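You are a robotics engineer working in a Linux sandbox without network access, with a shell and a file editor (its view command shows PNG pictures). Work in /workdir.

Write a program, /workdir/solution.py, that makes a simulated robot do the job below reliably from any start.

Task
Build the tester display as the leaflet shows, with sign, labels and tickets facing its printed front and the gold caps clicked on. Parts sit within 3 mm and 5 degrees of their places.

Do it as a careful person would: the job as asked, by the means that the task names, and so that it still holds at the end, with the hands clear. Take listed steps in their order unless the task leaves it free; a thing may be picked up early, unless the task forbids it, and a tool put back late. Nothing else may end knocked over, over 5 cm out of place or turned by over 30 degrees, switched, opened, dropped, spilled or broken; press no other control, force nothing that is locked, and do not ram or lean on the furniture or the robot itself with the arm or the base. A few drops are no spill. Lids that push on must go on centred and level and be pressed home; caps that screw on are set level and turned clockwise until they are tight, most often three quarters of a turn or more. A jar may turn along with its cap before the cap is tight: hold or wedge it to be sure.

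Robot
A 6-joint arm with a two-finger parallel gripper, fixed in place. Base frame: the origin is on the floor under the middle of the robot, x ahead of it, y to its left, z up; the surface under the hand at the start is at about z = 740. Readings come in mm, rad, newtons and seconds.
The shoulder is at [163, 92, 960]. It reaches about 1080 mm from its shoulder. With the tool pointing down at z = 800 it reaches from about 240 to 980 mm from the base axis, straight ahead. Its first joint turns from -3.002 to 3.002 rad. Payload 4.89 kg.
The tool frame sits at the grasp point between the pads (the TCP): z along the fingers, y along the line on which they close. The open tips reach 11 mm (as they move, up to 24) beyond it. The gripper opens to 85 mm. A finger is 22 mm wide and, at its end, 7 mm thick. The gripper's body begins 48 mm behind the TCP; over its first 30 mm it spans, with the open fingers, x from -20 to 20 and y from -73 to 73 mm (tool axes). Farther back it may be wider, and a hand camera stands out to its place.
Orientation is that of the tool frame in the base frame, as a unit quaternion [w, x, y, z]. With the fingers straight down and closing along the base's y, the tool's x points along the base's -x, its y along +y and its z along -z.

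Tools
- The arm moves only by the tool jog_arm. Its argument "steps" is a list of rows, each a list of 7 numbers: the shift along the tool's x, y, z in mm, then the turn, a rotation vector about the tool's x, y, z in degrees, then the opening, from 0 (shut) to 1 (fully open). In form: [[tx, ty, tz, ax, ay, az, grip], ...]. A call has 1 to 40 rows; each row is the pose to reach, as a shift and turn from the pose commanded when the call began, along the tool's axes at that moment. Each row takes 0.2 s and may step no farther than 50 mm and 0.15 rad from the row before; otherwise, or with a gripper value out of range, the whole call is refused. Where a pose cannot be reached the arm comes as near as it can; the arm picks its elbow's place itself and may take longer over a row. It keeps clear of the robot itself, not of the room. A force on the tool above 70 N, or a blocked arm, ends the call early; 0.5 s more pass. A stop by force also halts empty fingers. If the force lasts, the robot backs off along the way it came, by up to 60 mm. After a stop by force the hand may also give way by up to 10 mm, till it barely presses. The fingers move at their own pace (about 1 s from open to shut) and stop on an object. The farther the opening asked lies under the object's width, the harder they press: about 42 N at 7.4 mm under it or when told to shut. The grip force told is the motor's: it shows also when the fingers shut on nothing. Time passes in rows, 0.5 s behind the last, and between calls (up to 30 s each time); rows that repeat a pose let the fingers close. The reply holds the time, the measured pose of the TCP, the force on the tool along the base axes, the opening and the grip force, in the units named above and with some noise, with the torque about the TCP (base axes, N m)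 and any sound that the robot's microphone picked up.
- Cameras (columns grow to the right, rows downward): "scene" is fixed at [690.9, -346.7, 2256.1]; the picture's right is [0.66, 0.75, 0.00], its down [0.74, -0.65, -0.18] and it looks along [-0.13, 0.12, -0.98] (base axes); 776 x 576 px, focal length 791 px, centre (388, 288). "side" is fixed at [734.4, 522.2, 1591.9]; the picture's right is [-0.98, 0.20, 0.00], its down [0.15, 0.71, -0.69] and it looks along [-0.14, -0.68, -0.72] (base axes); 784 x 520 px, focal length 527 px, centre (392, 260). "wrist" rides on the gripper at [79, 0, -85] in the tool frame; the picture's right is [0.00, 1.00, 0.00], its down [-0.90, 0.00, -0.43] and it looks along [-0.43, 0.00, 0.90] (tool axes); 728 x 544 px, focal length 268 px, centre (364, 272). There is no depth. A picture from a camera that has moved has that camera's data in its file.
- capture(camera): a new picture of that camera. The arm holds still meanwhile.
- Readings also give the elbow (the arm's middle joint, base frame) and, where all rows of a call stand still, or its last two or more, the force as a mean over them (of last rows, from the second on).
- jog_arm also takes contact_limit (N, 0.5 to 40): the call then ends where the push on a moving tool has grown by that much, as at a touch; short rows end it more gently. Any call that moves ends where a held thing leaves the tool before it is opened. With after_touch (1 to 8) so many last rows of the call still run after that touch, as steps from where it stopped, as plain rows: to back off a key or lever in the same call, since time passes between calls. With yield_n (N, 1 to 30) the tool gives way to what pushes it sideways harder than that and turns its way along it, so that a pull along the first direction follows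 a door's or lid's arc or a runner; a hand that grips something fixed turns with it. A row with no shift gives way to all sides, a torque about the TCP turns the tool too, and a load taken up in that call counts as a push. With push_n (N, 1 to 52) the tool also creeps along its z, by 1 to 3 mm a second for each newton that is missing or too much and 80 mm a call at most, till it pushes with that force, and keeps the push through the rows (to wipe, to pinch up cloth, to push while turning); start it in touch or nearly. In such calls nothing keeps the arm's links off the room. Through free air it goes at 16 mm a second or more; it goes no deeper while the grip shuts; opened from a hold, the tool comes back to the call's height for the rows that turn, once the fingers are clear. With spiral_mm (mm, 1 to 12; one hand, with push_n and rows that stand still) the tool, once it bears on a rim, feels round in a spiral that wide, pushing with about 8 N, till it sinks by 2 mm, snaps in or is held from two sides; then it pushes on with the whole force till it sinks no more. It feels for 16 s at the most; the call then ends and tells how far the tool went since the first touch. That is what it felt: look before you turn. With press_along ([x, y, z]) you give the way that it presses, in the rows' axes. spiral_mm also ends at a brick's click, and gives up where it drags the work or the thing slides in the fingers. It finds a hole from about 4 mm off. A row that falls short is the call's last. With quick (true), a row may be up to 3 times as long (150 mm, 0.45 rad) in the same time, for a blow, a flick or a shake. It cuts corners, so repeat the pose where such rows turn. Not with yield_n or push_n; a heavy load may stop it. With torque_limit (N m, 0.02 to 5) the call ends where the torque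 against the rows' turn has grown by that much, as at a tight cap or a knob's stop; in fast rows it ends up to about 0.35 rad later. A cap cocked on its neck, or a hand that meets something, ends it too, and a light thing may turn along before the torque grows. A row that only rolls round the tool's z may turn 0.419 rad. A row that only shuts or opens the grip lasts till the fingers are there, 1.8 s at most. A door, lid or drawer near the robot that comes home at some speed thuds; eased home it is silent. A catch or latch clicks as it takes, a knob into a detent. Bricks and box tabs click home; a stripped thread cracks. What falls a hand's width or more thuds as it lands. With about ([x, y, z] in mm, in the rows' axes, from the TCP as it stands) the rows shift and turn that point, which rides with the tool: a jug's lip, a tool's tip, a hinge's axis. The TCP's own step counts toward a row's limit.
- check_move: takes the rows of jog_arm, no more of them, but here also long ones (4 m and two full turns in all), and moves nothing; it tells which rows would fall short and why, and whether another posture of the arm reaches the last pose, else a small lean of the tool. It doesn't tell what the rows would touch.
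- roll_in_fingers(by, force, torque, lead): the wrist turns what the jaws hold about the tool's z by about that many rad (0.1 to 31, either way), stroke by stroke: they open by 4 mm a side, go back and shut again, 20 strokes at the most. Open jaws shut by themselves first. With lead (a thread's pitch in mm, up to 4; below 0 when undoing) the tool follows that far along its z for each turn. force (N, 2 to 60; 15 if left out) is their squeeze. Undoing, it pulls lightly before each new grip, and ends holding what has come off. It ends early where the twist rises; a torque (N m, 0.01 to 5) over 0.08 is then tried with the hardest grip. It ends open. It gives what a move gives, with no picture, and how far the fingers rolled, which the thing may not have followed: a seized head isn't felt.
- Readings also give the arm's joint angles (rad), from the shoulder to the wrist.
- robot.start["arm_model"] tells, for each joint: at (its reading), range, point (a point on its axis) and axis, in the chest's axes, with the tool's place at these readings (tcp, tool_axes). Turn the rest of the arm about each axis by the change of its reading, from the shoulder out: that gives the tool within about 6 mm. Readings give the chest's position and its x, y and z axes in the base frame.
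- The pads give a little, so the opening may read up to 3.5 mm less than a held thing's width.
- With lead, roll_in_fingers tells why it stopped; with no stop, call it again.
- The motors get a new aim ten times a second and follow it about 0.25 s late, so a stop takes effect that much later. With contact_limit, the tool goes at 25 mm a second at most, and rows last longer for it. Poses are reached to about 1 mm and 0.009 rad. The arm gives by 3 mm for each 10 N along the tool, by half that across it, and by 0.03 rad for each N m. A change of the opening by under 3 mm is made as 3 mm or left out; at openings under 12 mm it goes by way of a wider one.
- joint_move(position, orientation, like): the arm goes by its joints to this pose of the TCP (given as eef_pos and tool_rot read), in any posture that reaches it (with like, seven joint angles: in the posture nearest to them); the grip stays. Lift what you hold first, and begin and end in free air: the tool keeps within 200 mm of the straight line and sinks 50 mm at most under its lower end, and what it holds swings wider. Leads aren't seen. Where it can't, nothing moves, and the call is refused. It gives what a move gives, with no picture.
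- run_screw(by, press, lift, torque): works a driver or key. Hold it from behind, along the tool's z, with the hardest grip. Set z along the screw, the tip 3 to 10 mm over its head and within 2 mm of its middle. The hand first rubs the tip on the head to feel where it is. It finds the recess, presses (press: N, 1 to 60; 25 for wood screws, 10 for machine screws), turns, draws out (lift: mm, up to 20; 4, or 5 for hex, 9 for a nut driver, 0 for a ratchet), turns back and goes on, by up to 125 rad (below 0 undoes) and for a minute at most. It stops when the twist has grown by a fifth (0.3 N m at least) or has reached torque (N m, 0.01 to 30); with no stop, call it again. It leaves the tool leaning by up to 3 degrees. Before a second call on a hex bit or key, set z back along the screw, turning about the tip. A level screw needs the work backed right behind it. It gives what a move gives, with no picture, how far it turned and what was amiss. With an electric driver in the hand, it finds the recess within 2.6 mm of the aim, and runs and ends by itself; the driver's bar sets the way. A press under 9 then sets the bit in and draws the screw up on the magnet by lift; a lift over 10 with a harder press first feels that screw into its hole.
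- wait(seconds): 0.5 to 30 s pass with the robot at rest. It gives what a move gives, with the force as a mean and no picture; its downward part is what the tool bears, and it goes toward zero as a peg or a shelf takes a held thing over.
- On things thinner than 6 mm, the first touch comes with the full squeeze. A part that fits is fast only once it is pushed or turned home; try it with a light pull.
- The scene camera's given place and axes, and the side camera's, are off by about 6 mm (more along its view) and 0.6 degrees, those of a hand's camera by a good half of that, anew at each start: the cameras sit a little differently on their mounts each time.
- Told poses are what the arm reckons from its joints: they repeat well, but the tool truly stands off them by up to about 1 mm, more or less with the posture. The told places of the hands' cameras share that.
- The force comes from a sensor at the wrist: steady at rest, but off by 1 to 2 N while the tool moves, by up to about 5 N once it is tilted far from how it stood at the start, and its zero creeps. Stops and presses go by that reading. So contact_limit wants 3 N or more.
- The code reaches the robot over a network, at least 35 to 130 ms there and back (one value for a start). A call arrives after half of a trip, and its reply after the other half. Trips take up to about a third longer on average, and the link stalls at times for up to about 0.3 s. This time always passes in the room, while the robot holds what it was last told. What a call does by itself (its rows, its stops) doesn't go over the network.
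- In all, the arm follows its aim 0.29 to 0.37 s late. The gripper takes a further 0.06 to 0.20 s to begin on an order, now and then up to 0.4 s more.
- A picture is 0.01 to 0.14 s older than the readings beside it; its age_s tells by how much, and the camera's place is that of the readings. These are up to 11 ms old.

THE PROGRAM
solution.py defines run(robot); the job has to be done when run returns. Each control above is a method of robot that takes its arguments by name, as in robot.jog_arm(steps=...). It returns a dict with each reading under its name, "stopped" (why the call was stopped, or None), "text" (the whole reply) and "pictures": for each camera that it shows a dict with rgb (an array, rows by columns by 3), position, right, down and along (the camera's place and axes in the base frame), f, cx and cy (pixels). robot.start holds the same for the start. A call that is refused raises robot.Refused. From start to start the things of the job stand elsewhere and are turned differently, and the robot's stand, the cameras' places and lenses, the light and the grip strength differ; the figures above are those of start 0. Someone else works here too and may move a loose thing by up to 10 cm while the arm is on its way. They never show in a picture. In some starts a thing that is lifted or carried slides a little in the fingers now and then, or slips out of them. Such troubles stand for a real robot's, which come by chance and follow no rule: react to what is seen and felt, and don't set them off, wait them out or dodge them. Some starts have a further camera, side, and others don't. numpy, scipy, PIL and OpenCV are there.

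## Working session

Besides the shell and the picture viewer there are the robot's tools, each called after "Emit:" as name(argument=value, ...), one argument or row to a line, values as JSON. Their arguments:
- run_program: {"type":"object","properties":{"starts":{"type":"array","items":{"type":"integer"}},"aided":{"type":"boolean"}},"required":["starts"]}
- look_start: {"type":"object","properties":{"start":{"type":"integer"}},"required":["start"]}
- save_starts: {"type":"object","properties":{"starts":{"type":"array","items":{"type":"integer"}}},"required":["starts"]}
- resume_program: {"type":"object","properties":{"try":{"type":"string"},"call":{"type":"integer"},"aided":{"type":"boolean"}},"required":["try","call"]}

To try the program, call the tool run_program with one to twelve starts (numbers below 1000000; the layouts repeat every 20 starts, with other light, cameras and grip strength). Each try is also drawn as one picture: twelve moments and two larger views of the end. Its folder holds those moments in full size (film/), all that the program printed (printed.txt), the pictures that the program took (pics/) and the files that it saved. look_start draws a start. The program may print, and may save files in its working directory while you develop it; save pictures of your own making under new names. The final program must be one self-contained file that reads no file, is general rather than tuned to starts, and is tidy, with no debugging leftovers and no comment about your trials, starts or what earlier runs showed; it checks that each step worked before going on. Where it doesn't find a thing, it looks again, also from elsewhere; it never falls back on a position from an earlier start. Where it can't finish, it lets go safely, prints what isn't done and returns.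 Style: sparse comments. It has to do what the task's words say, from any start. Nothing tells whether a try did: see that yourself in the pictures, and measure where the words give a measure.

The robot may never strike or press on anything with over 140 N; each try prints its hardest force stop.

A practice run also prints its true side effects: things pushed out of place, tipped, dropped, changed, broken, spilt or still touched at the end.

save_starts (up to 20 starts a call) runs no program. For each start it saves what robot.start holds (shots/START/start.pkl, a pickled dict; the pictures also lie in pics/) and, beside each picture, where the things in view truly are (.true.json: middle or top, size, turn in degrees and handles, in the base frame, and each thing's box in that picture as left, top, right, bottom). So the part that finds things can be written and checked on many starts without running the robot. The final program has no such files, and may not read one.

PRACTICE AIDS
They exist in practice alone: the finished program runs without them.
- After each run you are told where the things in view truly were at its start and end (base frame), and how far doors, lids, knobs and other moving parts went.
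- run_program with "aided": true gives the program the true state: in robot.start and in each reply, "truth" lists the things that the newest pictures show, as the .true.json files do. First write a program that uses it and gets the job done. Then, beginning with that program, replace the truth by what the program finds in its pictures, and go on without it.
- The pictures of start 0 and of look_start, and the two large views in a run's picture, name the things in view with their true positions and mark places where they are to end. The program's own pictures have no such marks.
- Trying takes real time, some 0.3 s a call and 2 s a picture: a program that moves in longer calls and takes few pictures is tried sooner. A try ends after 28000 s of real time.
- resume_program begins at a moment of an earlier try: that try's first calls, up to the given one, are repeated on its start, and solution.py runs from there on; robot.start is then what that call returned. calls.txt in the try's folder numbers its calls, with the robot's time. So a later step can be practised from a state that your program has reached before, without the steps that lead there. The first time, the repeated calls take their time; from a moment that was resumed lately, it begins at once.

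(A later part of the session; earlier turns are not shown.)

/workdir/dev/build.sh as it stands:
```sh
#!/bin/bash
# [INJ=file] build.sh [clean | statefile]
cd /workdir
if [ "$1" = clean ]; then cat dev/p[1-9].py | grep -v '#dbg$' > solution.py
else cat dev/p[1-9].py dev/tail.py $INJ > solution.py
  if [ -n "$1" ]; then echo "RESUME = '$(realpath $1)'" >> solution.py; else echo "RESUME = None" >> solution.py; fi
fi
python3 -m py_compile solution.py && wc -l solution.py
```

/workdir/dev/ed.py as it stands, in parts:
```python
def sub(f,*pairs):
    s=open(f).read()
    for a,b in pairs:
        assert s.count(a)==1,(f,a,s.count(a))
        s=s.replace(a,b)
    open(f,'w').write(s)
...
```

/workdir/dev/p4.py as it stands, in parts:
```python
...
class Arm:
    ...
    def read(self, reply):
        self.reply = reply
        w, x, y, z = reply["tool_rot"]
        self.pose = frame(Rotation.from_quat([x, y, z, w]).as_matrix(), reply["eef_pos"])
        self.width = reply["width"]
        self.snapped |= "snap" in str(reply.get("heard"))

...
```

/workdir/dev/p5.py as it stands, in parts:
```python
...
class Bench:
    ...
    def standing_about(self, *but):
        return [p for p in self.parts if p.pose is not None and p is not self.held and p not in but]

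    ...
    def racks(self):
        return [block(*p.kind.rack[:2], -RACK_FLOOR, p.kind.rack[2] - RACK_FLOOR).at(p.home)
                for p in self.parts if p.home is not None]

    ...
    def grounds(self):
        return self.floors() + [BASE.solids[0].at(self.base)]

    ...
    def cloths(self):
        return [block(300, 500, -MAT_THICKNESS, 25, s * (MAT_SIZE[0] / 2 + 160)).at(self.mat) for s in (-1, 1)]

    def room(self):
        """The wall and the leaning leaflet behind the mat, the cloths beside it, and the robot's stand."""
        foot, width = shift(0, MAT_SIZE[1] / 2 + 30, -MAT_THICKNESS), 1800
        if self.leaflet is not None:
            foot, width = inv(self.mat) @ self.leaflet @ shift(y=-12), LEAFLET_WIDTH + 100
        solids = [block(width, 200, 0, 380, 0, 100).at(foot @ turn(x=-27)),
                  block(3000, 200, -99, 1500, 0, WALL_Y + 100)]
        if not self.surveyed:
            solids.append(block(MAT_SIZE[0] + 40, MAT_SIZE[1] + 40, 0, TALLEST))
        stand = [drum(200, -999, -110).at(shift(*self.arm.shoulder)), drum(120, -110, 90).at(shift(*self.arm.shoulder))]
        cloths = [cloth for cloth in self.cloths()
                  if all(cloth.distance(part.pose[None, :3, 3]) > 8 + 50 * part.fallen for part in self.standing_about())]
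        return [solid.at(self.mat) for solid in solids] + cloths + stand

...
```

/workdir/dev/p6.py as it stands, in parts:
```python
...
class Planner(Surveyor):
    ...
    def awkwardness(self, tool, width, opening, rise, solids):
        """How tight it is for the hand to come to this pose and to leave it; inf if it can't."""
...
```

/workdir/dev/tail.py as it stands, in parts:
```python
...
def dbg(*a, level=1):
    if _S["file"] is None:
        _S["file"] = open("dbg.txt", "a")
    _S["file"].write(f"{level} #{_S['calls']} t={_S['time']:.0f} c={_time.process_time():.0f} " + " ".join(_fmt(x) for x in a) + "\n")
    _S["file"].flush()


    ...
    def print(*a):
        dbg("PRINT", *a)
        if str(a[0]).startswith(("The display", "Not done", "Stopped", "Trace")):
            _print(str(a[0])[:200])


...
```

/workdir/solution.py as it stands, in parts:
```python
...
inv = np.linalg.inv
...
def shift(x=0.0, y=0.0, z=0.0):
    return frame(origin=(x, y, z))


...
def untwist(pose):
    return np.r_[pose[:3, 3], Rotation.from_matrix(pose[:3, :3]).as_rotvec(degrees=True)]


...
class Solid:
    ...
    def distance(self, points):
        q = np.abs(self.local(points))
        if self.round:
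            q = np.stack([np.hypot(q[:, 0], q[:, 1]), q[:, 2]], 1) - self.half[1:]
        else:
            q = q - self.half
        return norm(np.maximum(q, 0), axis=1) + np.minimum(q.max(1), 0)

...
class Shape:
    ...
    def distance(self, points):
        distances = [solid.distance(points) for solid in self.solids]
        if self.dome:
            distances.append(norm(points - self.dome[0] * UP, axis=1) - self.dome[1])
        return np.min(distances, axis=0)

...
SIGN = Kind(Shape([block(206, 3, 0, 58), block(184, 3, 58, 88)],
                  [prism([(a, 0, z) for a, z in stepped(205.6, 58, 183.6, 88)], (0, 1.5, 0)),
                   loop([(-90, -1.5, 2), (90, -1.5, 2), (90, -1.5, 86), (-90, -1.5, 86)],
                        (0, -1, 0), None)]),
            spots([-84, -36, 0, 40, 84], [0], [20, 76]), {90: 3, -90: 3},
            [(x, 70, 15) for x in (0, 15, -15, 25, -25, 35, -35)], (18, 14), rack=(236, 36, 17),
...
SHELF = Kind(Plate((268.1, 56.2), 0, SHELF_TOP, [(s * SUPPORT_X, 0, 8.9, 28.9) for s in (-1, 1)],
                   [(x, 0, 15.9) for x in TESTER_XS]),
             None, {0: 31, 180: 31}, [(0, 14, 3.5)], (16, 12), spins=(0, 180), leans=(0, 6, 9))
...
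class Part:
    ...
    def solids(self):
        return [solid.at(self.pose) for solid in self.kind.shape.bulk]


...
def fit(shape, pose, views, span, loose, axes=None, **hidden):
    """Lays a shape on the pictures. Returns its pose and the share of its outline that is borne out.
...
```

```bash
cd /workdir && sed -n 1590,1980p solution.py
```

```text
        near = [view for view in views if kind is POST or norm(view.camera[:3, 3] - pose[:3, 3]) < 260]
        front, back = (marks(part, pose @ turn(z=spin), near, others) for spin in (0, 180))
        return pose @ turn(z=180) if back > front + 0.09 else pose


# ---------------------------------------------------------------- building

STEEPEST = 62.0
PAD_SPOTS = ((11, 11), (7, 7), (4.5, 8), (3, 3), (1.7, 11), (1.35, 1.35))  # from a pad's end and lower side
SIGN_STAND = shift(y=-13.5)
UNSEEN, UNCLICKED = "isn't to be seen in its place", "hasn't clicked"


@dataclass
class Grasp:
    tool: np.ndarray            # the tool in the part's frame
    width: float
    opening: float
    cost: float = 0.0
    entry: np.ndarray = None    # the tool as its fingers begin to shut

    def __post_init__(self):
        self.entry = self.tool if self.entry is None else self.entry


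@dataclass
class Goal:
    pose: np.ndarray
    depth: float = 0.0
    cost: float = 0.0
    spin: float = None  # for a part's own place: how it is turned there


def spiral(count):
    """Offsets that cover a disc evenly, from its middle outward, and differently for each count."""
    k = np.arange(count)
    return 0.46 * np.sqrt(k)[:, None] * np.c_[np.sin(2.4 * k + count), np.cos(2.4 * k + count)]


def close_to(a, b, distance, angle):
    change = untwist(inv(a) @ b)
    return norm(change[:3]) < distance and norm(change[3:]) < angle


def rise_over(part, pose, tool):
    """The way out that takes the finger tips over the part."""
    tips = apply(tool, tip_reach(0) * UP)
    return float(np.clip(apply(pose, part.kind.shape.skin)[:, 2].max() - tips[2] + 12, 20, 80))


def grasps(part, cramped=False):
    """The ways to hold a part. A fallen or cramped one is taken aslant, with the pads' corners if need be."""
    kind, margin = part.kind, part.kind.margins[0]
    for lean, (index, (x, height, inset)), (yaw, width) in itertools.product(
            kind.leans, enumerate(kind.grips), kind.widths.items()):
        tool = shift(x, 0, height) @ pointing_down(yaw, lean) @ shift(z=inset - tip_reach(width))
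        yield Grasp(tool, width, width + margin, (lean < 0) / 2 + index / 2)
    for index, (centre, widths) in enumerate(kind.pinches if cramped or tilt(part.pose) > 6 else ()):
        for (yaw, width), lean in itertools.product(widths.items(), np.arange(-180, 180, 7.5)):
            pinch = centre @ pointing_down(yaw, lean)
            side, across, along = (part.pose @ pinch)[2, :3]
            if -along >= np.cos(np.radians(STEEPEST)) and abs(across) < (0.3 if kind.round else 0.6):
                for inset, aside in PAD_SPOTS:
                    tool = pinch @ shift(np.sign(side) * (11 - aside), 0, inset - tip_reach(width))
                    if gap(apply(tool, hand_points(round(width + 4))), kind.shape.bulk, 1) >= 1:
                        cost = index + (11 - inset) / 4 + (11 - aside) / 10
                        yield Grasp(tool, width, width + min(margin, 14), cost)
    if kind is SIGN and part.fallen:
        yield from scoops(np.sign(part.pose[2, 1]))


def scoops(back_up):
    """Grasps of the lying sign in which one finger reaches under its top edge."""
    for yaw, x, roll, opening in itertools.product((90, -90), (0, 25, -25, 50, -50), (20, 35, 45, 55), (31, 21)):
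        sine, cosine = np.sin(np.radians(roll)), np.cos(np.radians(roll))
        inset = min(25, (opening / 2 - 3 - 1.5 * cosine) / sine)
        depth = inset * cosine - 1.5 * sine
        top, hand = shift(x, 0, SIGN.shape.height), pointing_down(yaw) @ shift(z=-tip_reach(3))
        yield Grasp(top @ shift(z=-depth) @ hand, 3, opening, 4 + abs(x) / 20 + 60 / depth,
                    top @ shift(z=-inset) @ turn(x=-back_up * roll) @ hand)


class Planner(Surveyor):
    """Chooses how to take a part and where to take it."""

    def target(self, part):
        """Where a part belongs, going by the parts that take it."""
        if not part.hosts:
            return self.base @ part.place
        seats = np.tile(part.place[:3, 3] + part.depth * UP, (len(part.hosts), 1))
        if len(seats) == 2:
            seats[:, 0] = [host.place[0, 3] for host in part.hosts]
        moved = np.array([apply(inv(self.base) @ host.pose @ inv(host.place), seat)
                          for host, seat in zip(part.hosts, seats)])
        across = moved[-1] - moved[0]
        return (self.base @ shift(*(moved - seats).mean(0)) @ part.place
                @ turn(z=np.degrees(np.arctan2(across[1], across[0]))))

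    def awkwardness(self, tool, width, opening, rise, solids):
        """How tight it is for the hand to come to this pose and to leave it; inf if it can't."""
        stations = [shift(*h * way_out(tool)) @ tool for h in np.linspace(0, rise, 2 + int(rise / 22))]
        if not all(map(self.arm.reaches, (stations[0], stations[-1]))):
            return np.inf
        if gap(apply(tool, hand_points(round(width))), self.grounds(), 0) < -0.8:
            return np.inf
        room = 9.0
        for station in stations:
            room = self.clearance(station, opening, solids, room)
            if room < 1.2:
                return np.inf
        return 30 / room - 30 / 9 + 150 * max(0, self.arm.posture(stations[-1]).stretch - 0.95)

    def ease(self, pose, choice, solids):
        """The cost of the handiest of some grasps on a part in a pose."""
        lowest = np.inf
        options = [(grasp.cost + slant(pose @ grasp.entry) / 16, grasp) for grasp in choice
                   if slant(pose @ grasp.entry) < STEEPEST]
        for cost, grasp in sorted(options, key=lambda option: option[0]):
            if cost < lowest:
                lowest = min(lowest, cost + self.awkwardness(pose @ grasp.entry, grasp.width, grasp.opening, 25, solids))
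        return lowest

    def plan(self, part, goals, choice=None):
        """The handiest grasp that is clear both at the part and at one of the goals, with that goal."""
        if not goals:
            return None
        held = part is self.held
        choice = choice or ([Grasp(inv(self.hold), self.grasp.width, 0)] if held else list(grasps(part)))
        solids, known = self.obstacles(part, BASE) + [BASE.solids[0].at(raised(self.base, -2))], {}
        first = part.pose @ np.array([grasp.entry for grasp in choice])
        last = np.array([goal.pose for goal in goals])[:, None] @ np.array([grasp.tool for grasp in choice])
        costs = np.degrees(np.arccos(np.clip(-last[..., :3, 1] @ self.base[:3, 0], -1, 1))) / 90
        costs += [grasp.cost for grasp in choice]
        for miss in () if held else part.misses:
            tips, camera = norm((first - miss)[:, :3] @ [[0, 79], [0, 0], [0, -85], [1, 1]], axis=1).T
            costs += 8 * (tips < 10) + np.clip(12 - camera / 10, 0, 8)
        costs += [[goal.cost + norm(untwist(inv(part.pose) @ goal.pose)[3:]) / 200] for goal in goals]
        for ends in [last] if held else [first, last]:
            angles = slant(ends)
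            costs += np.where(angles > STEEPEST, np.inf, angles / 16 + (angles / 40) ** 2)
            costs += 6 * ends[..., 2, 1] ** 2

        def tightness(pose, tool, width, opening, least):
            key = (np.rint(tool * 20).astype(int).tobytes(), width, opening)
            if key not in known:
                known[key] = self.awkwardness(tool, width, opening, max(least, rise_over(part, pose, tool)), solids)
            return known[key]

        best, lowest = None, np.inf
        for i, j in zip(*np.unravel_index(np.argsort(costs, None), costs.shape)):
            goal, grasp, cost = goals[i], choice[j], costs[i, j]
            if cost >= lowest:
                break
            if not held:
                cost += tightness(part.pose, first[j], grasp.width, grasp.opening, 0)
            if cost < lowest:
                shortfalls = (0, 2.5) if goal.depth and part.fallen else (0,)
                cost += min(4 * short + tightness(goal.pose, raised(last[i, j], short), grasp.width,
                                                  grasp.width + part.kind.margins[1], goal.depth + 18)
                            for short in shortfalls)
            if cost < lowest:
                best, lowest = (grasp, goal), cost
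        return best

    def free_spots(self, part):
        """Places on the mat with room to set a part down, the roomiest first."""
        x, y = grid_of(np.array(MAT_SIZE) / 2 - 45, 20)
        points = apply(self.mat, np.c_[x.ravel(), y.ravel(), np.full(x.size, 10)])
        room = np.min([solid.distance(points) for solid in self.obstacles(part)], axis=0)
        worth = np.minimum(room, 75) - 0.03 * norm(points - part.pose[:3, 3], axis=1) - 0.05 * y.ravel()
        worth[room < norm(part.kind.shape.skin[:, :2], axis=1).max() * (0.3 if part.kind is SHELF else 1) + 6] = -np.inf
        found = []
        while len(found) < 5 and worth.max() > -np.inf:
            found.append(points[worth.argmax()])
            worth[norm(points - found[-1], axis=1) < 50] = -np.inf
        return [standing(point - 10 * UP, heading(self.base)) for point in found]

    def ledges(self, sign):
        """Where the fallen sign can lie on the base with room for a finger under its top edge."""
        back_up, solids, goals = np.sign(sign.pose[2, 1]), self.obstacles(sign), []
        lying = shift(z=1.5) @ turn(x=90) @ turn(z=90 - 90 * back_up) @ shift(z=20 - SIGN.shape.height)
        sides = (0, BASE.size[1]), (90, BASE.size[0]), (-90, BASE.size[0])
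        for (yaw, across), along in itertools.product(sides, range(-60, 61, 20)):
            pose = self.base @ turn(z=yaw) @ shift(along, -across / 2) @ lying
            goals.append(Goal(pose, 0, self.ease(pose, scoops(back_up), solids) + abs(along) / 30))
        return goals

    def beds(self, part, spots):
        """Where a fallen part can lie on the mat, the cheaper the more room there is to stand it up."""
        shape, up, solids = part.kind.shape, part.pose[2, :3], self.obstacles(part)
        upper = np.degrees(np.arctan2(up[0], -up[1])) * part.kind.round
        sides = [turn(x=-90) @ turn(z=spin - upper) @ shift(*-shape.middle) for spin in (0, 90, 180, 270)]
        heights = [-apply(side, shape.skin)[:, 2].min() for side in sides]
        sides = [raised(side, height) for side, height in zip(sides, heights)
                 if height < 1.2 * min(heights) and side[2, :3] @ up > -0.3 + 0.6 * (abs(up[2]) < 0.5)]
        goals = []
        for spot, yaw in itertools.product(spots, range(-180, 180, 30)):
            bed = spot @ turn(z=yaw)
            tools = [bed @ shift(0, shape.height / 3, 12) @ pointing_down(*hand) @ shift(z=-tip_reach(40))
                     for hand in ((0, -35), (180, 45))]
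            cost = 40 + sum(min(12, self.awkwardness(tool, 40, 60, 30, solids)) for tool in tools)
            goals += [Goal(bed @ side, 0, cost) for side in sides]
        return goals

    def resting_places(self, part):
        """Where a part can wait: in its rack, upright on the mat or, if it has fallen, lying more handily."""
        kind, spots = part.kind, self.free_spots(part)
        goals = self.beds(part, spots) if part.fallen else []
        if kind is SIGN and part.fallen:
            goals += self.ledges(part)
        if part.home is not None:
            goals += [Goal(part.home @ turn(z=spin), kind.rack[2] - RACK_FLOOR, spin / 90) for spin in (0, 180)]
        for (rank, spot), yaw in itertools.product(enumerate(spots), range(-180, 180, 30)):
            cost = 4 + rank + abs(yaw) / (100 if part.fallen else 15)
            goals.append(Goal(spot @ turn(z=yaw), 0, cost + 20 * (kind in (SIGN, TICKET))))
        racks, others = self.racks(), self.things(part, BASE)
        base = [BASE.solids[0].at(self.base)]
        return [goal for goal in goals if gap(skin := apply(goal.pose, kind.shape.skin), others, 1) >= 1
                and (goal.depth or gap(skin, others + racks, 4) >= 4 and gap(skin + 5 * UP, base, 4) >= 4)]

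    def homeward(self, part, choice):
        """A grasp and a goal that take a part to its own place, or None."""
        if part.kind is SIGN and tilt(part.pose) > 8:
            return self.plan(part, [Goal(self.base @ SIGN_STAND, spin=0)], choice)
        if part.fallen and part.kind.round:
            return None
        return self.plan(part, [Goal(self.target(part) @ turn(z=spin), part.depth, spin=spin)
                                for spin in part.kind.spins], choice)

    def leads_on(self, part, pose):
        """Whether a part that rested in a pose could be taken to its place or, if it lay, be stood up."""
        present, part.pose = part.pose, pose
        choice = list(grasps(part))
        upright = [goal for goal in self.resting_places(part) if tilt(goal.pose) < 20] if part.fallen else []
        found = self.homeward(part, choice) or self.plan(part, upright, choice)
        part.pose = present
        return found is not None

    def halfway(self, part, choice):
        """A grasp and a goal that leave a part where it is handier to take, or None."""
        goals = [goal for goal in self.resting_places(part) if not close_to(goal.pose, part.pose, 15, 15)]
        tried = []
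        while len(tried) < 6 and (found := self.plan(part, goals, choice)):
            if self.leads_on(part, found[1].pose):
                return found
            tried.append(found)
            goals = [goal for goal in goals if not close_to(goal.pose, found[1].pose, 60, 50)]
        return tried[0] if tried else None

    def next_move(self, part):
        for cramped in (False, True)[int(tilt(part.pose) > 6):]:
            choice = list(grasps(part, cramped))
            found = self.homeward(part, choice) or self.halfway(part, choice)
            if found:
                return found
        return None

    def fingertips_at(self, part, point, stroke=np.zeros(3)):
        """The handiest pose in which the shut finger tips come down to a point and can make a stroke."""
        solids, options = self.obstacles(part, BASE) + [BASE.solids[0].at(raised(self.base, -2))], []
        for lean, yaw in itertools.product(range(0, 51, 10), range(-180, 180, 30)):
            tool = frame((self.base @ pointing_down(yaw, lean))[:3, :3])
            tool = shift(*point - apply(tool, (10 * (lean > 0), 0, tip_reach(0)))) @ tool
            cost = max(self.awkwardness(shift(*share * stroke) @ tool, 0, 0, 25, solids) for share in (0, 0.5, 1))
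            if gap(apply(raised(tool, 4), hand_points(0)), part.solids(), 1) >= 1:
                options.append((cost + lean / 8 + abs(yaw) / 200, tool))
        cost, tool = min(options, key=lambda option: option[0], default=(np.inf, None))
        if cost == np.inf:
            raise NoWay(f"the hand can't get at the {part.name}")
        return tool

    def nudges(self, part):
        """Strokes that bring a part into the open, the best first: from where, by how much, whether on its top."""
        shape, solids, options = part.kind.shape, self.obstacles(part), []
        middle, skin = apply(part.pose, shape.middle), apply(part.pose, shape.skin)
        fence = solids + [block(2000, 200, -99, 99, 0, -MAT_SIZE[1] / 2 - 100).at(self.mat)]
        choice = [grasp for grasp in grasps(part) if slant(part.pose @ grasp.entry) < 25][::1 + 2 * part.kind.round]

        def outside(way, distance):
            points = middle + np.arange(0, shape.radius + 20, 0.5)[:, None] * way
            return points[np.argmax(shape.distance(apply(inv(part.pose), points)) > distance)]

        for angle, length in itertools.product(range(0, 360, 20), (20, 50)):
            way = turn(z=angle)[:3, 0]
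            rooms = [gap(skin + share * length * way + 2.5 * UP, fence, 25) for share in (0, 0.3, 0.65, 1)]
            if min(rooms) > min(rooms[0], 2) - 0.7:
                cost = min(20, self.ease(shift(*length * way) @ part.pose, choice, solids)) - rooms[-1] / 5
                cost += self.rng.uniform(0, 3)
                options.append((cost, np.r_[outside(-way, 17)[:2], skin[:, 2].min() + 1], (length + 6) * way, False))
                rolls = part.kind.round and part.fallen and abs(way @ part.pose[:3, 2]) < 0.5
                if rolls or skin[:, 2].min() > self.mat[2, 3] + 3:
                    options.append((cost + 2, outside(UP, 0), length * way, True))
        return [option[1:] for option in sorted(options, key=lambda option: option[0])]


class Builder(Planner):
    """Takes the parts one by one, seats them, checks them, and puts right what has gone wrong."""

    def __init__(self, robot):
        super().__init__(robot)
        self.grasp = None
        self.upset = False

    def approach(self, part, choose):
        """Brings the hand over a part and makes sure of where that is. Returns choose's grasp and goal."""
        arm = self.arm
        for _ in range(4):
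            found = choose(part)
            if found is None:
                return None
            grasp, before = found[0], part.pose
            if abs(arm.opening - grasp.opening) > 3:
                arm.grip(grasp.opening)
            tool = before @ grasp.entry
            over = shift(*rise_over(part, before, tool) * way_out(tool)) @ tool
            views = []
            if part.kind in (SIGN, TICKET) and not part.fallen:
                self.travel(self.within_reach(shift(*15 * UP - 60 * self.base[:3, 1]) @ over))
                views.append(self.look())
            self.travel(over)
            views.append(self.look())
            pose, share = self.refit(part, before, views, 5)
            if share < (0.45 if part.doubted else part.kind.plain):
                part.doubted = True
                part.lose()
                raise Trouble(f"the {part.name} isn't where it was")
            part.pose = self.facing(part, pose, views)
            change = untwist(inv(before) @ part.pose)
            if norm(change[:3]) < 4 and norm(change[3:]) < 7:
                self.mind_neighbours(part, views)
                return found
        raise Trouble(f"the {part.name} doesn't stand still")

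    def mind_neighbours(self, part, views):
        for other in self.standing_about(part):
            if not other.done and other.kind is not CUP and norm((other.pose - part.pose)[:2, 3]) < 170:
                share = colour_share(other, other.pose, views, self.things(other) + self.racks())
                if share < 0.1 and not other.doubted:
                    other.doubted = True
                    raise Trouble(f"the {other.name} isn't where it was")

    def close_on(self, part, grasp):
        arm, tool = self.arm, part.pose @ grasp.entry
        out, rise = way_out(tool), rise_over(part, part.pose, tool)
        over, short = shift(*rise * out) @ tool, 0.0
        part.misses += (tool,)
        arm.settle(shift(*(rise - 8) * out) @ tool)
        flat = gap(apply(tool, hand_points(round(grasp.width))), self.grounds(), 1) < 1
        if arm.advance(-(rise - 8 + 5 * flat) * out, 6, 2 if flat else 5):
            growth = (tip_reach(grasp.opening) - tip_reach(grasp.width)) * tool[2, 2]
            growth -= (grasp.opening - grasp.width) / 2 * abs(tool[2, 1])
            short = (arm.pose - tool)[:3, 3] @ out + (max(growth, 0) if flat else 0.5)
            if short > 3:
                arm.glide(over)
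                raise Trouble(f"the fingers met something at the {part.name}")
        arm.settle(shift(*short * out) @ tool)
        error = untwist(inv(arm.pose) @ tool) * (1, 0, 1, 0, 1, 0)
        arm.grip(grasp.width - part.kind.squeeze)
        widest = grasp.width + 1.5 if grasp.entry is grasp.tool else grasp.opening - 3
        if not max(1.2, grasp.width - 4.5) < arm.width < widest:
            arm.grip(grasp.opening)
            arm.glide(over)
            raise Trouble(f"the fingers missed the {part.name}")
        self.held, self.hold, self.grasp = part, twist(error) @ inv(grasp.tool), grasp
        part.misses = ()
        if part.at_home(part.pose) and part.kind is not SIGN:
            part.home = standing(part.pose[:3, 3], heading(part.pose))

    def lift(self):
        arm, low = self.arm, self.arm.aim
        way = 36 * way_out(low) if self.grasp.entry is self.grasp.tool else 80 * UP
        try:
            arm.glide(shift(*way) @ low, 10)
        except Trouble:
            if arm.holds():
                arm.advance((low - arm.aim)[:3, 3], 3)
                self.let_go(self.held.pose)
            raise

    def let_go(self, pose):
        arm, part = self.arm, self.held
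        part.pose, self.held = pose, None
        arm.grip(max(arm.width, self.grasp.width) + part.kind.margins[1])
        out = way_out(arm.aim)
        rise = rise_over(part, pose, arm.pose) + max(0.0, (arm.pose - arm.aim)[:3, 3] @ out)
        arm.glide(shift(*rise * out) @ arm.aim, 10)

    def feel_hold(self, view):
        """Updates how the part sits in the fingers. Tells by how much it has slid."""
        part, before = self.held, view.tool @ self.hold
        shape, tips = part.kind.shape, tip_reach(self.arm.width)
```

```bash
cd /workdir && sed -n 1980,2360p solution.py
```

```text
        shape, tips = part.kind.shape, tip_reach(self.arm.width)
        up, across = way_out(view.tool), view.tool[:3, 1]
        axes = frame(np.c_[np.cross(across, up), across, up], apply(view.tool, (tips - 10) * UP))
        pads = apply(view.tool, spots((-10, 0, 10), [0], tips - np.arange(1, 37, 5)))
        swing = 0.4 if slant(view.tool) < 25 or part.kind is SIGN else 2.0

        def tried(penalty, drop, span, loose):
            pose, share = fit(shape, shift(*-drop * up) @ before, [view], span, loose, axes)
            share *= shape.distance(apply(inv(pose), pads)).min() < 0
            return share * min(1.0, 0.8 + colour_share(part, pose, [view]) / 2) - penalty, share, pose

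        found = [tried(0, 0, np.zeros(6), (0.6, 0.4, 0.6, 0.4, swing, 0.4))]
        found += [tried(0.05 + abs(drop) / 400, drop, (0, 0, 4, 0, 0, 0), (0.6, 0.4, 4, 0.4, swing, 0.4))
                  for drop in (-4, 4, 12, 20, 28)]
        if swing > 1:
            found.append(tried(0.03, 0, (3, 0, 3, 0, 0, 0), (3, 0.4, 3, 0.4, 0.4, 0.4)))
        found.append(tried(0.3 / (1 + swing / 2), 0, (6, 0, 12, 0, 6 + 6 * swing, 0), (9, 0.4, 9, 0.4, 15, 0.4)))
        _, share, pose = max(found, key=lambda f: f[0])
        if share < 0.35 or not -4.5 < self.arm.width - self.grasp.width < 2.5:
            raise Trouble(f"the {part.name} isn't in the fingers as it should be")
        self.hold, part.pose = inv(view.tool) @ pose, pose
        change = untwist(inv(before) @ pose)
        return max(norm(change[:3]), norm(change[3:5]))

    def regrip_sign(self):
        """Stands the held sign on the base, where it levels itself, and takes hold of it anew."""
        arm, sign, stand, old = self.arm, self.held, self.base @ SIGN_STAND, self.grasp
        self.travel(raised(stand @ old.tool, 55))
        arm.advance(-70 * UP, 7, 3)
        sign.pose = stand
        choice = [grasp for grasp in grasps(sign) if grasp.tool[:3, 1] @ old.tool[:3, 1] > 0]
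        found = self.plan(sign, [Goal(self.target(sign), sign.depth)], choice)
        self.grasp = found[0] if found else choice[0]
        arm.grip(13)
        arm.settle(stand @ self.grasp.tool)
        arm.grip(0)
        view = self.look()
        pose, share = fit(SIGN.shape, stand, [view], (7, 0, 0, 0, 0, 0), (7, 0.6, 0.4, 0.6, 0.2, 0.4),
                          stand @ shift(z=65))
        self.hold = inv(view.tool) @ pose
        self.lift()

    def seen_in_place(self, part, views, span=0.0):
        kind, pose = part.kind, standing(self.target(part)[:3, 3], heading(part.pose))
        spans = np.r_[span, span * (kind is not TICKET), span, kind.play, 0]
        loose = spans + (0.3, 0.3, 0.5, 0.5, 0.5, 0 if kind.round else 1)
        hiding = self.held.solids() if self.held else []
        rim = -np.inf if kind in (SIGN, CAP, SHELF) else pose[2, 3] + part.depth + 0.5
        return fit(kind.shape, pose, views, spans, loose, raised(pose, 4 * (kind is TICKET)),
                   blockers=self.things(part) + hiding, floor=max(rim, part.veil(pose)))

    def line_up(self, part, spin, doubt):
        """Holds the part over its place and looks at both. Returns the place."""
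        aside = shift(y=-60, z=12) if part.kind is SIGN else shift()
        for _ in range(3):
            self.travel(raised(self.target(part) @ aside @ turn(z=spin) @ inv(self.hold), part.depth + 18))
            view = self.look()
            slid = self.feel_hold(view)
            if part.kind.round:
                angle = untwist(inv(part.pose) @ self.facing(part, part.pose, [view]))[5]
                self.hold = self.hold @ turn(z=angle * (abs(angle) < 20))
            self.follow_base([view])
            for host in part.hosts:
                pose, share = self.seen_in_place(host, [view], 1.0 * (host.kind is SHELF))
                host.pose = pose if share > 0.5 and (doubt or host.kind is SHELF) else self.base @ host.place
            target = self.target(part) @ turn(z=spin)
            if slid < 3:
                return target
            if part.kind is SIGN:
                self.regrip_sign()
            elif not self.plan(part, [Goal(target, part.depth)]):
                break
        raise Trouble(f"the {part.name} has slid in the fingers")

    def height_over(self, target):
        return (self.arm.pose @ self.hold)[2, 3] - target[2, 3]

    def seat(self, target, depth, tries):
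        """Lowers the held part into a hole, trying beside it where it meets the rim."""
        arm, kind, rim = self.arm, self.held.kind, depth
        above = raised(target @ inv(self.hold), rim + 3)
        arm.glide(raised(above, max(0.0, (arm.aim - above)[2, 3])))
        blocked, doubt = arm.advance((above - arm.aim)[:3, 3], 4), 2.5
        for dx, dy in () if blocked else spiral(tries) * kind.search:
            arm.settle(raised(target @ shift(dx, dy) @ inv(self.hold), rim + 3))
            for length in (depth + 10, 25):
                if arm.advance(-length * UP, 4, 1.5 if kind.squeeze < 5 else 3):
                    break
            sunk = rim - self.height_over(target)
            if doubt < sunk < depth - 1.2 and kind is not CAP:
                arm.advance(-(depth - sunk + 6) * UP, 10, 2)
                sunk = rim - self.height_over(target)
            if sunk > max(3.5, depth - 6):
                return True
            arm.glide(raised(arm.aim, max(0.0, sunk) + 3), 10)
            if -2.5 < sunk < doubt:
                rim, doubt = rim - sunk, 1.4
        arm.glide(raised(arm.aim, 15), 10)
        return False

    def seat_sign(self, sign, target):
        """Dips one tab into its groove, leans that post aside a little, and swings the other tab in."""
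        arm = self.arm

        def tipped(x, z, angle):
            return target @ shift(x, 0, sign.depth + z) @ turn(y=-angle) @ inv(self.hold)

        arm.glide(raised(arm.aim, 24))
        arm.glide(tipped(0, 42, 0))
        arm.settle(tipped(2.3, 40, 6))
        arm.jog([arm.aim] * 3)
        free = np.array(arm.reply["moment"])
        for pose in (tipped(2.3, 1.7, 6), tipped(-2.5, 1.7, 6), tipped(-1.9, -9, 0), tipped(0, -14, 0)):
            stopped = arm.jog(between(arm.aim, pose, 4, 1), contact_limit=4)
            torque = (arm.reply["moment"] - free) @ target[:3, 1]
            if stopped or abs(torque) > 0.16:
                break
        else:
            arm.advance((raised(self.base @ sign.place @ inv(self.hold), -9) - arm.aim)[:3, 3], 7)
            if self.height_over(target) < 8:
                return True
        arm.glide(raised(arm.aim, sign.depth + 45 - self.height_over(target)), 10)
        return False

    def wedge(self):
        """Turns a seated ticket till its ends touch opposite walls of its slot, which keeps it from tipping."""
        arm = self.arm
        axis = shift(*(arm.aim @ self.hold)[:3, 3])
        arm.jog([axis @ turn(z=angle) @ inv(axis) @ arm.aim for angle in np.arange(0.25, 3.6, 0.25)], torque_limit=0.15)

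    def install(self, part, spin):
        """Puts the held part in its place."""
        self.arm.snapped = False
        for attempt, tries in enumerate((7, 16, 30)):
            if part.kind is SIGN and (attempt or tilt(part.pose) > 8):
                self.regrip_sign()
            target = self.line_up(part, spin, attempt > 0)
            if self.seat_sign(part, target) if part.kind is SIGN else self.seat(target, part.depth, tries):
                break
        else:
            raise Trouble(f"the {part.name} doesn't go in")
        if part.kind is CAP and not self.arm.snapped:
            self.arm.advance(-14 * UP, 24, 2)
        if part.kind is TICKET:
            self.wedge()
        part.done = True
        self.let_go(target @ turn(z=-spin))
        part.clicked = part.kind is CAP and self.arm.snapped

    def set_down(self, goal):
        """Puts the held part in its rack or on the mat. Tells whether it did."""
        arm = self.arm
        self.travel(raised(goal.pose @ inv(self.hold), goal.depth + 20))
        with contextlib.suppress(Trouble):
            self.feel_hold(self.look())
        if goal.depth:
            if not self.seat(goal.pose, goal.depth, 16):
                return False
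        else:
            arm.glide(raised(goal.pose @ inv(self.hold), 20))
            arm.advance(-34 * UP, 3, 3)
        self.let_go(goal.pose)
        return True

    def put_away(self, rack=True):
        """Sets down what the fingers hold, wherever that can be done."""
        goals = [goal for goal in self.resting_places(self.held) if rack or not goal.depth]
        while found := self.plan(self.held, goals):
            if self.set_down(found[1]):
                return
            goals = [goal for goal in goals if not goal.depth]
        for spot in self.free_spots(self.held)[:1]:
            with contextlib.suppress(NoWay):
                self.travel(self.within_reach(raised(spot, 60 + self.held.kind.shape.height) @ pointing_down()))
        self.arm.advance(-320 * UP, 3, 8)
        self.let_go(self.arm.pose @ self.hold)

    def nudge(self, part):
        """Pushes or rolls a part that the fingers can't get round into the open, with their shut tips."""
        arm = self.arm
        for point, stroke, on_top in self.nudges(part):
            with contextlib.suppress(NoWay):
                tool = self.fingertips_at(part, point, stroke)
                break
        else:
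            raise Trouble(f"the hand can't get at the {part.name}")
        arm.grip(0)
        self.travel(raised(tool, 22))
        touched = arm.advance(-25 * UP, 3, 3)
        if on_top:
            arm.press(4, stroke)
        else:
            arm.settle(raised(arm.pose, 0.6 * touched))
            arm.advance(stroke, 7)
            arm.glide(shift(*25 * UP - 3 * unit(stroke)) @ arm.aim, 10)
        part.pose = shift(*stroke) @ part.pose

    def move(self, part):
        """Takes a part to its place, or a step nearer to that."""
        found = None if part.fallen and len(part.misses) > 1 else self.approach(part, self.next_move)
        if found is None:
            part.misses = ()
            self.nudge(part)
        else:
            grasp, goal = found
            self.close_on(part, grasp)
            self.lift()
            if goal.spin is not None:
                return self.install(part, goal.spin)
            if not self.set_down(goal):
                self.put_away(rack=False)
        pose, share = self.look_closely(part, apply(part.pose, part.kind.shape.middle))
        if share > 0.6:
            part.pose = pose
        else:
            part.lose()

    def press_cap(self, cap):
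        """Presses a cap home from above with the shut finger tips."""
        arm = self.arm
        on_top = self.fingertips_at(cap, apply(cap.pose, CAP.shape.height * UP))
        self.travel(raised(on_top, 22))
        arm.grip(0)
        arm.snapped = False
        for force in (32, 50):
            if not cap.clicked:
                arm.settle(raised(on_top, 6))
                arm.advance(-12 * UP, 4, 3)
                arm.press(force)
                cap.clicked = arm.snapped

    def straighten(self, sign):
        """Takes hold of the seated sign and brings it, and the posts with it, back to the middle."""
        place = self.base @ sign.place
        found = self.approach(sign, lambda part: self.plan(part, [Goal(place)]))
        if found:
            self.close_on(sign, found[0])
            try:
                self.arm.settle(raised(place, (sign.pose - place)[2, 3]) @ inv(self.hold))
            finally:
                self.let_go(place)
            for part in self.parts:
                if part.done and part.kind in (POST, CAP):
                    part.pose = self.base @ part.place

    def fault(self, part, views, enough=0.45):
        """What the views show to be wrong with a seated part, or None."""
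        pose, share = self.seen_in_place(part, views, 1.5)
        if share < enough:
            return UNSEEN
        part.pose = self.facing(part, pose, views)
        off = inv(self.base @ part.place) @ part.pose
        if part.kind is CAP and not part.clicked:
            return UNCLICKED
        if norm(apply(off, part.kind.shape.middle) - part.kind.shape.middle) > 2.4 or tilt(off) > 3.5:
            return "isn't quite in its place"
        if part.kind.spins is not ANY_WAY and min(abs(wrap(heading(off) - s)) for s in part.kind.spins) > 3:
            return "doesn't face the front"
        return None

    def examine(self, part):
        """A seated part's fault, going by a glance or, if that leaves a doubt, by views from three sides."""
        if part.kind is not SIGN:
            fault = self.fault(part, [self.look()], part.kind.plain + 0.05)
            if fault in (None, UNCLICKED):
                return fault
        middle = apply(part.pose, part.kind.shape.middle)
        views = self.look_from([(middle, 130 + part.kind.shape.radius, yaw, 35) for yaw in (-45, 0, 45)])
        self.follow_base(views)
        return self.fault(part, views)

    def mend(self, part, fault):
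        sign = self.part_of(SIGN)
        pinned = any(other.done and (part in other.hosts or other.kind is CAP and part is sign)
                     for other in self.parts)
        if fault is UNCLICKED:
            self.press_cap(part)
        elif part.kind in (POST, SIGN, CAP) and sign.done and fault is not UNSEEN:
            self.straighten(sign)
        elif not pinned and not part.clicked:
            part.done = False
            if fault is UNSEEN:
                part.lose()

    def free_hand(self):
        arm = self.arm
        part = self.held
        if part and arm.holds():
            self.put_away()
            return part.lose()
        if part:
            self.held = None
            part.lose(arm.pose @ self.hold)
        clear = raised(arm.aim, 45)
        if arm.reaches(clear):
            arm.advance(45 * way_out(arm.aim), 10, 15)

    def see_to(self, part):
        """Works at a part until it sits in its place and looks right, as far as that can be done."""
        mended, troubles = 0, collections.Counter()
        for _ in range(24):
            try:
                if self.upset or part.pose is None:
                    self.free_hand()
                    self.arm.grip(FULL_OPENING)
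                    self.survey_again()
                    self.upset = False
                if part.pose is None:
                    raise Trouble(f"the {part.name} isn't to be found")
                if not part.done:
                    self.move(part)
                    continue
                part.flaw = self.examine(part)
                if part.flaw is None or mended == 2:
                    return
                print(f"The {part.name} {part.flaw}.")
                mended += 1
                self.mend(part, part.flaw)
            except Trouble as trouble:
                print(f"At the {part.name}: {str(trouble)[:70]}.")
                self.upset = True
                troubles[str(trouble)] += 1
                if troubles[str(trouble)] == 6:
                    break
        raise Trouble(f"the {part.name} can't be put in its place")

    def front_views(self):
        stations = [(-110, 20, 60, 230, -30, 35), (0, 71, 170, 260, 0, 35), (0, -20, 40, 230, 0, 40),
                    (110, 20, 60, 230, 30, 35), (0, 0, 60, 330, 0, 15)]
        views = self.look_from([(apply(self.base, s[:3]), *s[3:]) for s in stations])
        self.follow_base(views)
        return views

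    def build(self):
        for attempts_left in (2, 1, 0):
            try:
                self.survey()
                break
            except Trouble:
                if not attempts_left:
                    raise
        for part in self.parts:
            self.see_to(part)
        self.arm.grip(FULL_OPENING)
        for _ in range(2):
            views = self.front_views()
            doubtful = [part for part in self.parts if self.fault(part, views)]
            for part in doubtful:
                self.see_to(part)
            if not doubtful:
                break

    def finish(self):
        """Lets go safely, takes the hand clear, and tells what isn't done."""
        if self.base is not None:
            with contextlib.suppress(Trouble):
                self.free_hand()
            with contextlib.suppress(Trouble):
                self.arm.grip(FULL_OPENING)
                clear = self.vantage(self.base[:3, 3], 420, 0, 20)
                if clear is not None:
                    self.travel(clear)
        wanting = [f"the {part.name} {part.flaw if part.done else 'is not in its place'}"
                   for part in self.parts if part.flaw or not part.done]
        print("Not done: " + "; ".join(wanting) + "." if wanting else "The display is built.")


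def run(robot):
    builder = Builder(robot)
    try:
        builder.build()
    except Trouble as trouble:
        print(f"Stopped: {trouble}.")
    finally:
        builder.finish()
```

```bash
cd /workdir && cat > dev/lint.py <<'E'
import ast,sys,collections,re
src=open('/workdir/solution.py').read(); t=ast.parse(src)
names=collections.Counter(n.id for n in ast.walk(t) if isinstance(n,ast.Name) and isinstance(n.ctx,ast.Load))
attrs=collections.Counter(n.attr for n in ast.walk(t) if isinstance(n,ast.Attribute) and isinstance(n.ctx,ast.Load))
for n in ast.walk(t):
    if isinstance(n,(ast.FunctionDef,ast.ClassDef)) and not names[n.name] and not attrs[n.name] and not n.name.startswith('__'): print('unused def',n.name)
    if isinstance(n,(ast.Import,ast.ImportFrom)):
        for a in n.names:
            if not names[a.asname or a.name]: print('unused import',a.name)
    if isinstance(n,ast.Attribute) and isinstance(n.ctx,ast.Store) and not attrs[n.attr]: print('unused attr',n.attr,n.lineno)
    if isinstance(n,ast.FunctionDef):
        st={x.id for x in ast.walk(n) if isinstance(x,ast.Name) and isinstance(x.ctx,ast.Store)}|{a.arg for a in n.args.args}
        ld={x.id for x in ast.walk(n) if isinstance(x,ast.Name) and isinstance(x.ctx,ast.Load)}
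        for v in st-ld-{'_','self'}: print('unused local',n.name,v)
for n in t.body:
    if isinstance(n,ast.Assign):
        for x in ast.walk(n):
            if isinstance(x,ast.Name) and isinstance(x.ctx,ast.Store) and not names[x.id]: print('unused global',x.id)
print('long',[i+1 for i,l in enumerate(src.split('\n')) if len(l)>120])
E
python3 dev/lint.py; tail -c 100 dev/p2.py | cat -A | tail -3; tail -4 dev/p3.py | cat -A; head -3 dev/p3.py | cat -A; head -3 dev/p4.py | cat -A
```

```text
unused def run
unused local regrip_sign share
long [1237, 1555, 1709]
r, x in creams]$
    return [*posts, sign, *caps, *supports, shelf, *testers, *pots, cup, *tickets]$
$
    return unpack(fine.x)$
$
$
$
# ---------------------------------------------------------------- seeing$
$
class View:$
# ---------------------------------------------------------------- the arm$
$
FULL_OPENING = 85.0$
```

```bash
cd /workdir && mkdir -p dev/old8 && cp dev/p?.py dev/old8/ && python3 - <<'E'
exec(open('/workdir/dev/ed.py').read())
import re
for i in range(1,7):
    f=f'/workdir/dev/p{i}.py'; s=open(f).read().rstrip('\n')+'\n'+('\n\n' if i<6 else '')
    open(f,'w').write(s)
E
grep -n "pose, share = fit(SIGN.shape, stand" -A4 dev/p6.py; sed -n '1237p;1555p;1709p' solution.py; cat dev/ed.py
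```

```text
432:        pose, share = fit(SIGN.shape, stand, [view], (7, 0, 0, 0, 0, 0), (7, 0.6, 0.4, 0.6, 0.2, 0.4),
433-                          stand @ shift(z=65))
434-        dbg("regripped", untwist(inv(stand) @ pose), share, arm.width)  #dbg
435-        self.hold = inv(view.tool) @ pose
436-        self.lift()
                  if all(cloth.distance(part.pose[None, :3, 3]) > 8 + 50 * part.fallen for part in self.standing_about())]
        floors = self.grounds() + self.racks() + [s for p in self.standing_about() if p.kind is SHELF for s in p.solids()]
                lowest = min(lowest, cost + self.awkwardness(pose @ grasp.entry, grasp.width, grasp.opening, 25, solids))
def sub(f,*pairs):
    s=open(f).read()
    for a,b in pairs:
        assert s.count(a)==1,(f,a,s.count(a))
        s=s.replace(a,b)
    open(f,'w').write(s)
def span(f,a,b,new):
    s=open(f).read(); i=s.index(a); j=s.index(b,i); open(f,'w').write(s[:i]+new+s[j:])
```

```bash
cd /workdir && python3 - <<'E'
exec(open('/workdir/dev/ed.py').read())
sub('dev/p6.py',
("""        pose, share = fit(SIGN.shape, stand, [view], (7, 0, 0, 0, 0, 0), (7, 0.6, 0.4, 0.6, 0.2, 0.4),
                          stand @ shift(z=65))
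        dbg("regripped", untwist(inv(stand) @ pose), share, arm.width)  #dbg
""","""        pose, _ = fit(SIGN.shape, stand, [view], (7, 0, 0, 0, 0, 0), (7, 0.6, 0.4, 0.6, 0.2, 0.4), stand @ shift(z=65))
        dbg("regripped", untwist(inv(stand) @ pose), _, arm.width)  #dbg
"""),
("""                lowest = min(lowest, cost + self.awkwardness(pose @ grasp.entry, grasp.width, grasp.opening, 25, solids))
""","""                cost += self.awkwardness(pose @ grasp.entry, grasp.width, grasp.opening, 25, solids)
                lowest = min(lowest, cost)
"""))
sub('dev/p5.py',
("""        cloths = [cloth for cloth in self.cloths()
                  if all(cloth.distance(part.pose[None, :3, 3]) > 8 + 50 * part.fallen for part in self.standing_about())]
""","""        cloths = [cloth for cloth in self.cloths()
                  if all(cloth.distance(p.pose[None, :3, 3]) > 8 + 50 * p.fallen for p in self.standing_about())]
"""),
("""        floors = self.grounds() + self.racks() + [s for p in self.standing_about() if p.kind is SHELF for s in p.solids()]
""","""        floors = self.grounds() + self.racks()
        floors += [solid for other in self.standing_about() if other.kind is SHELF for solid in other.solids()]
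"""))
E
dev/build.sh clean; python3 dev/lint.py; grep -n -B3 "^# -----" solution.py | cut -c1-60 | head -40; cp solution.py dev/clean_v1.py
```

```text
2355 solution.py
unused def run
long []
28-    """The hand can't get where it is to go."""
29-
30-
31:# -------------------------------------------------------
--
241-        return found[:, :3], found[:, 3:]
242-
243-
244:# ------------------------------------------------------
--
475-    return [*posts, sign, *caps, *supports, shelf, *test
476-
477-
478:# ------------------------------------------------------
--
984-    return unpack(fine.x)
985-
986-
987:# ------------------------------------------------------
--
1163-        return self.width > 1.2 and self.reply["grip_fo
1164-
1165-
1166:# -----------------------------------------------------
--
1593-        return pose @ turn(z=180) if back > front + 0.0
1594-
1595-
1596:# -----------------------------------------------------
```

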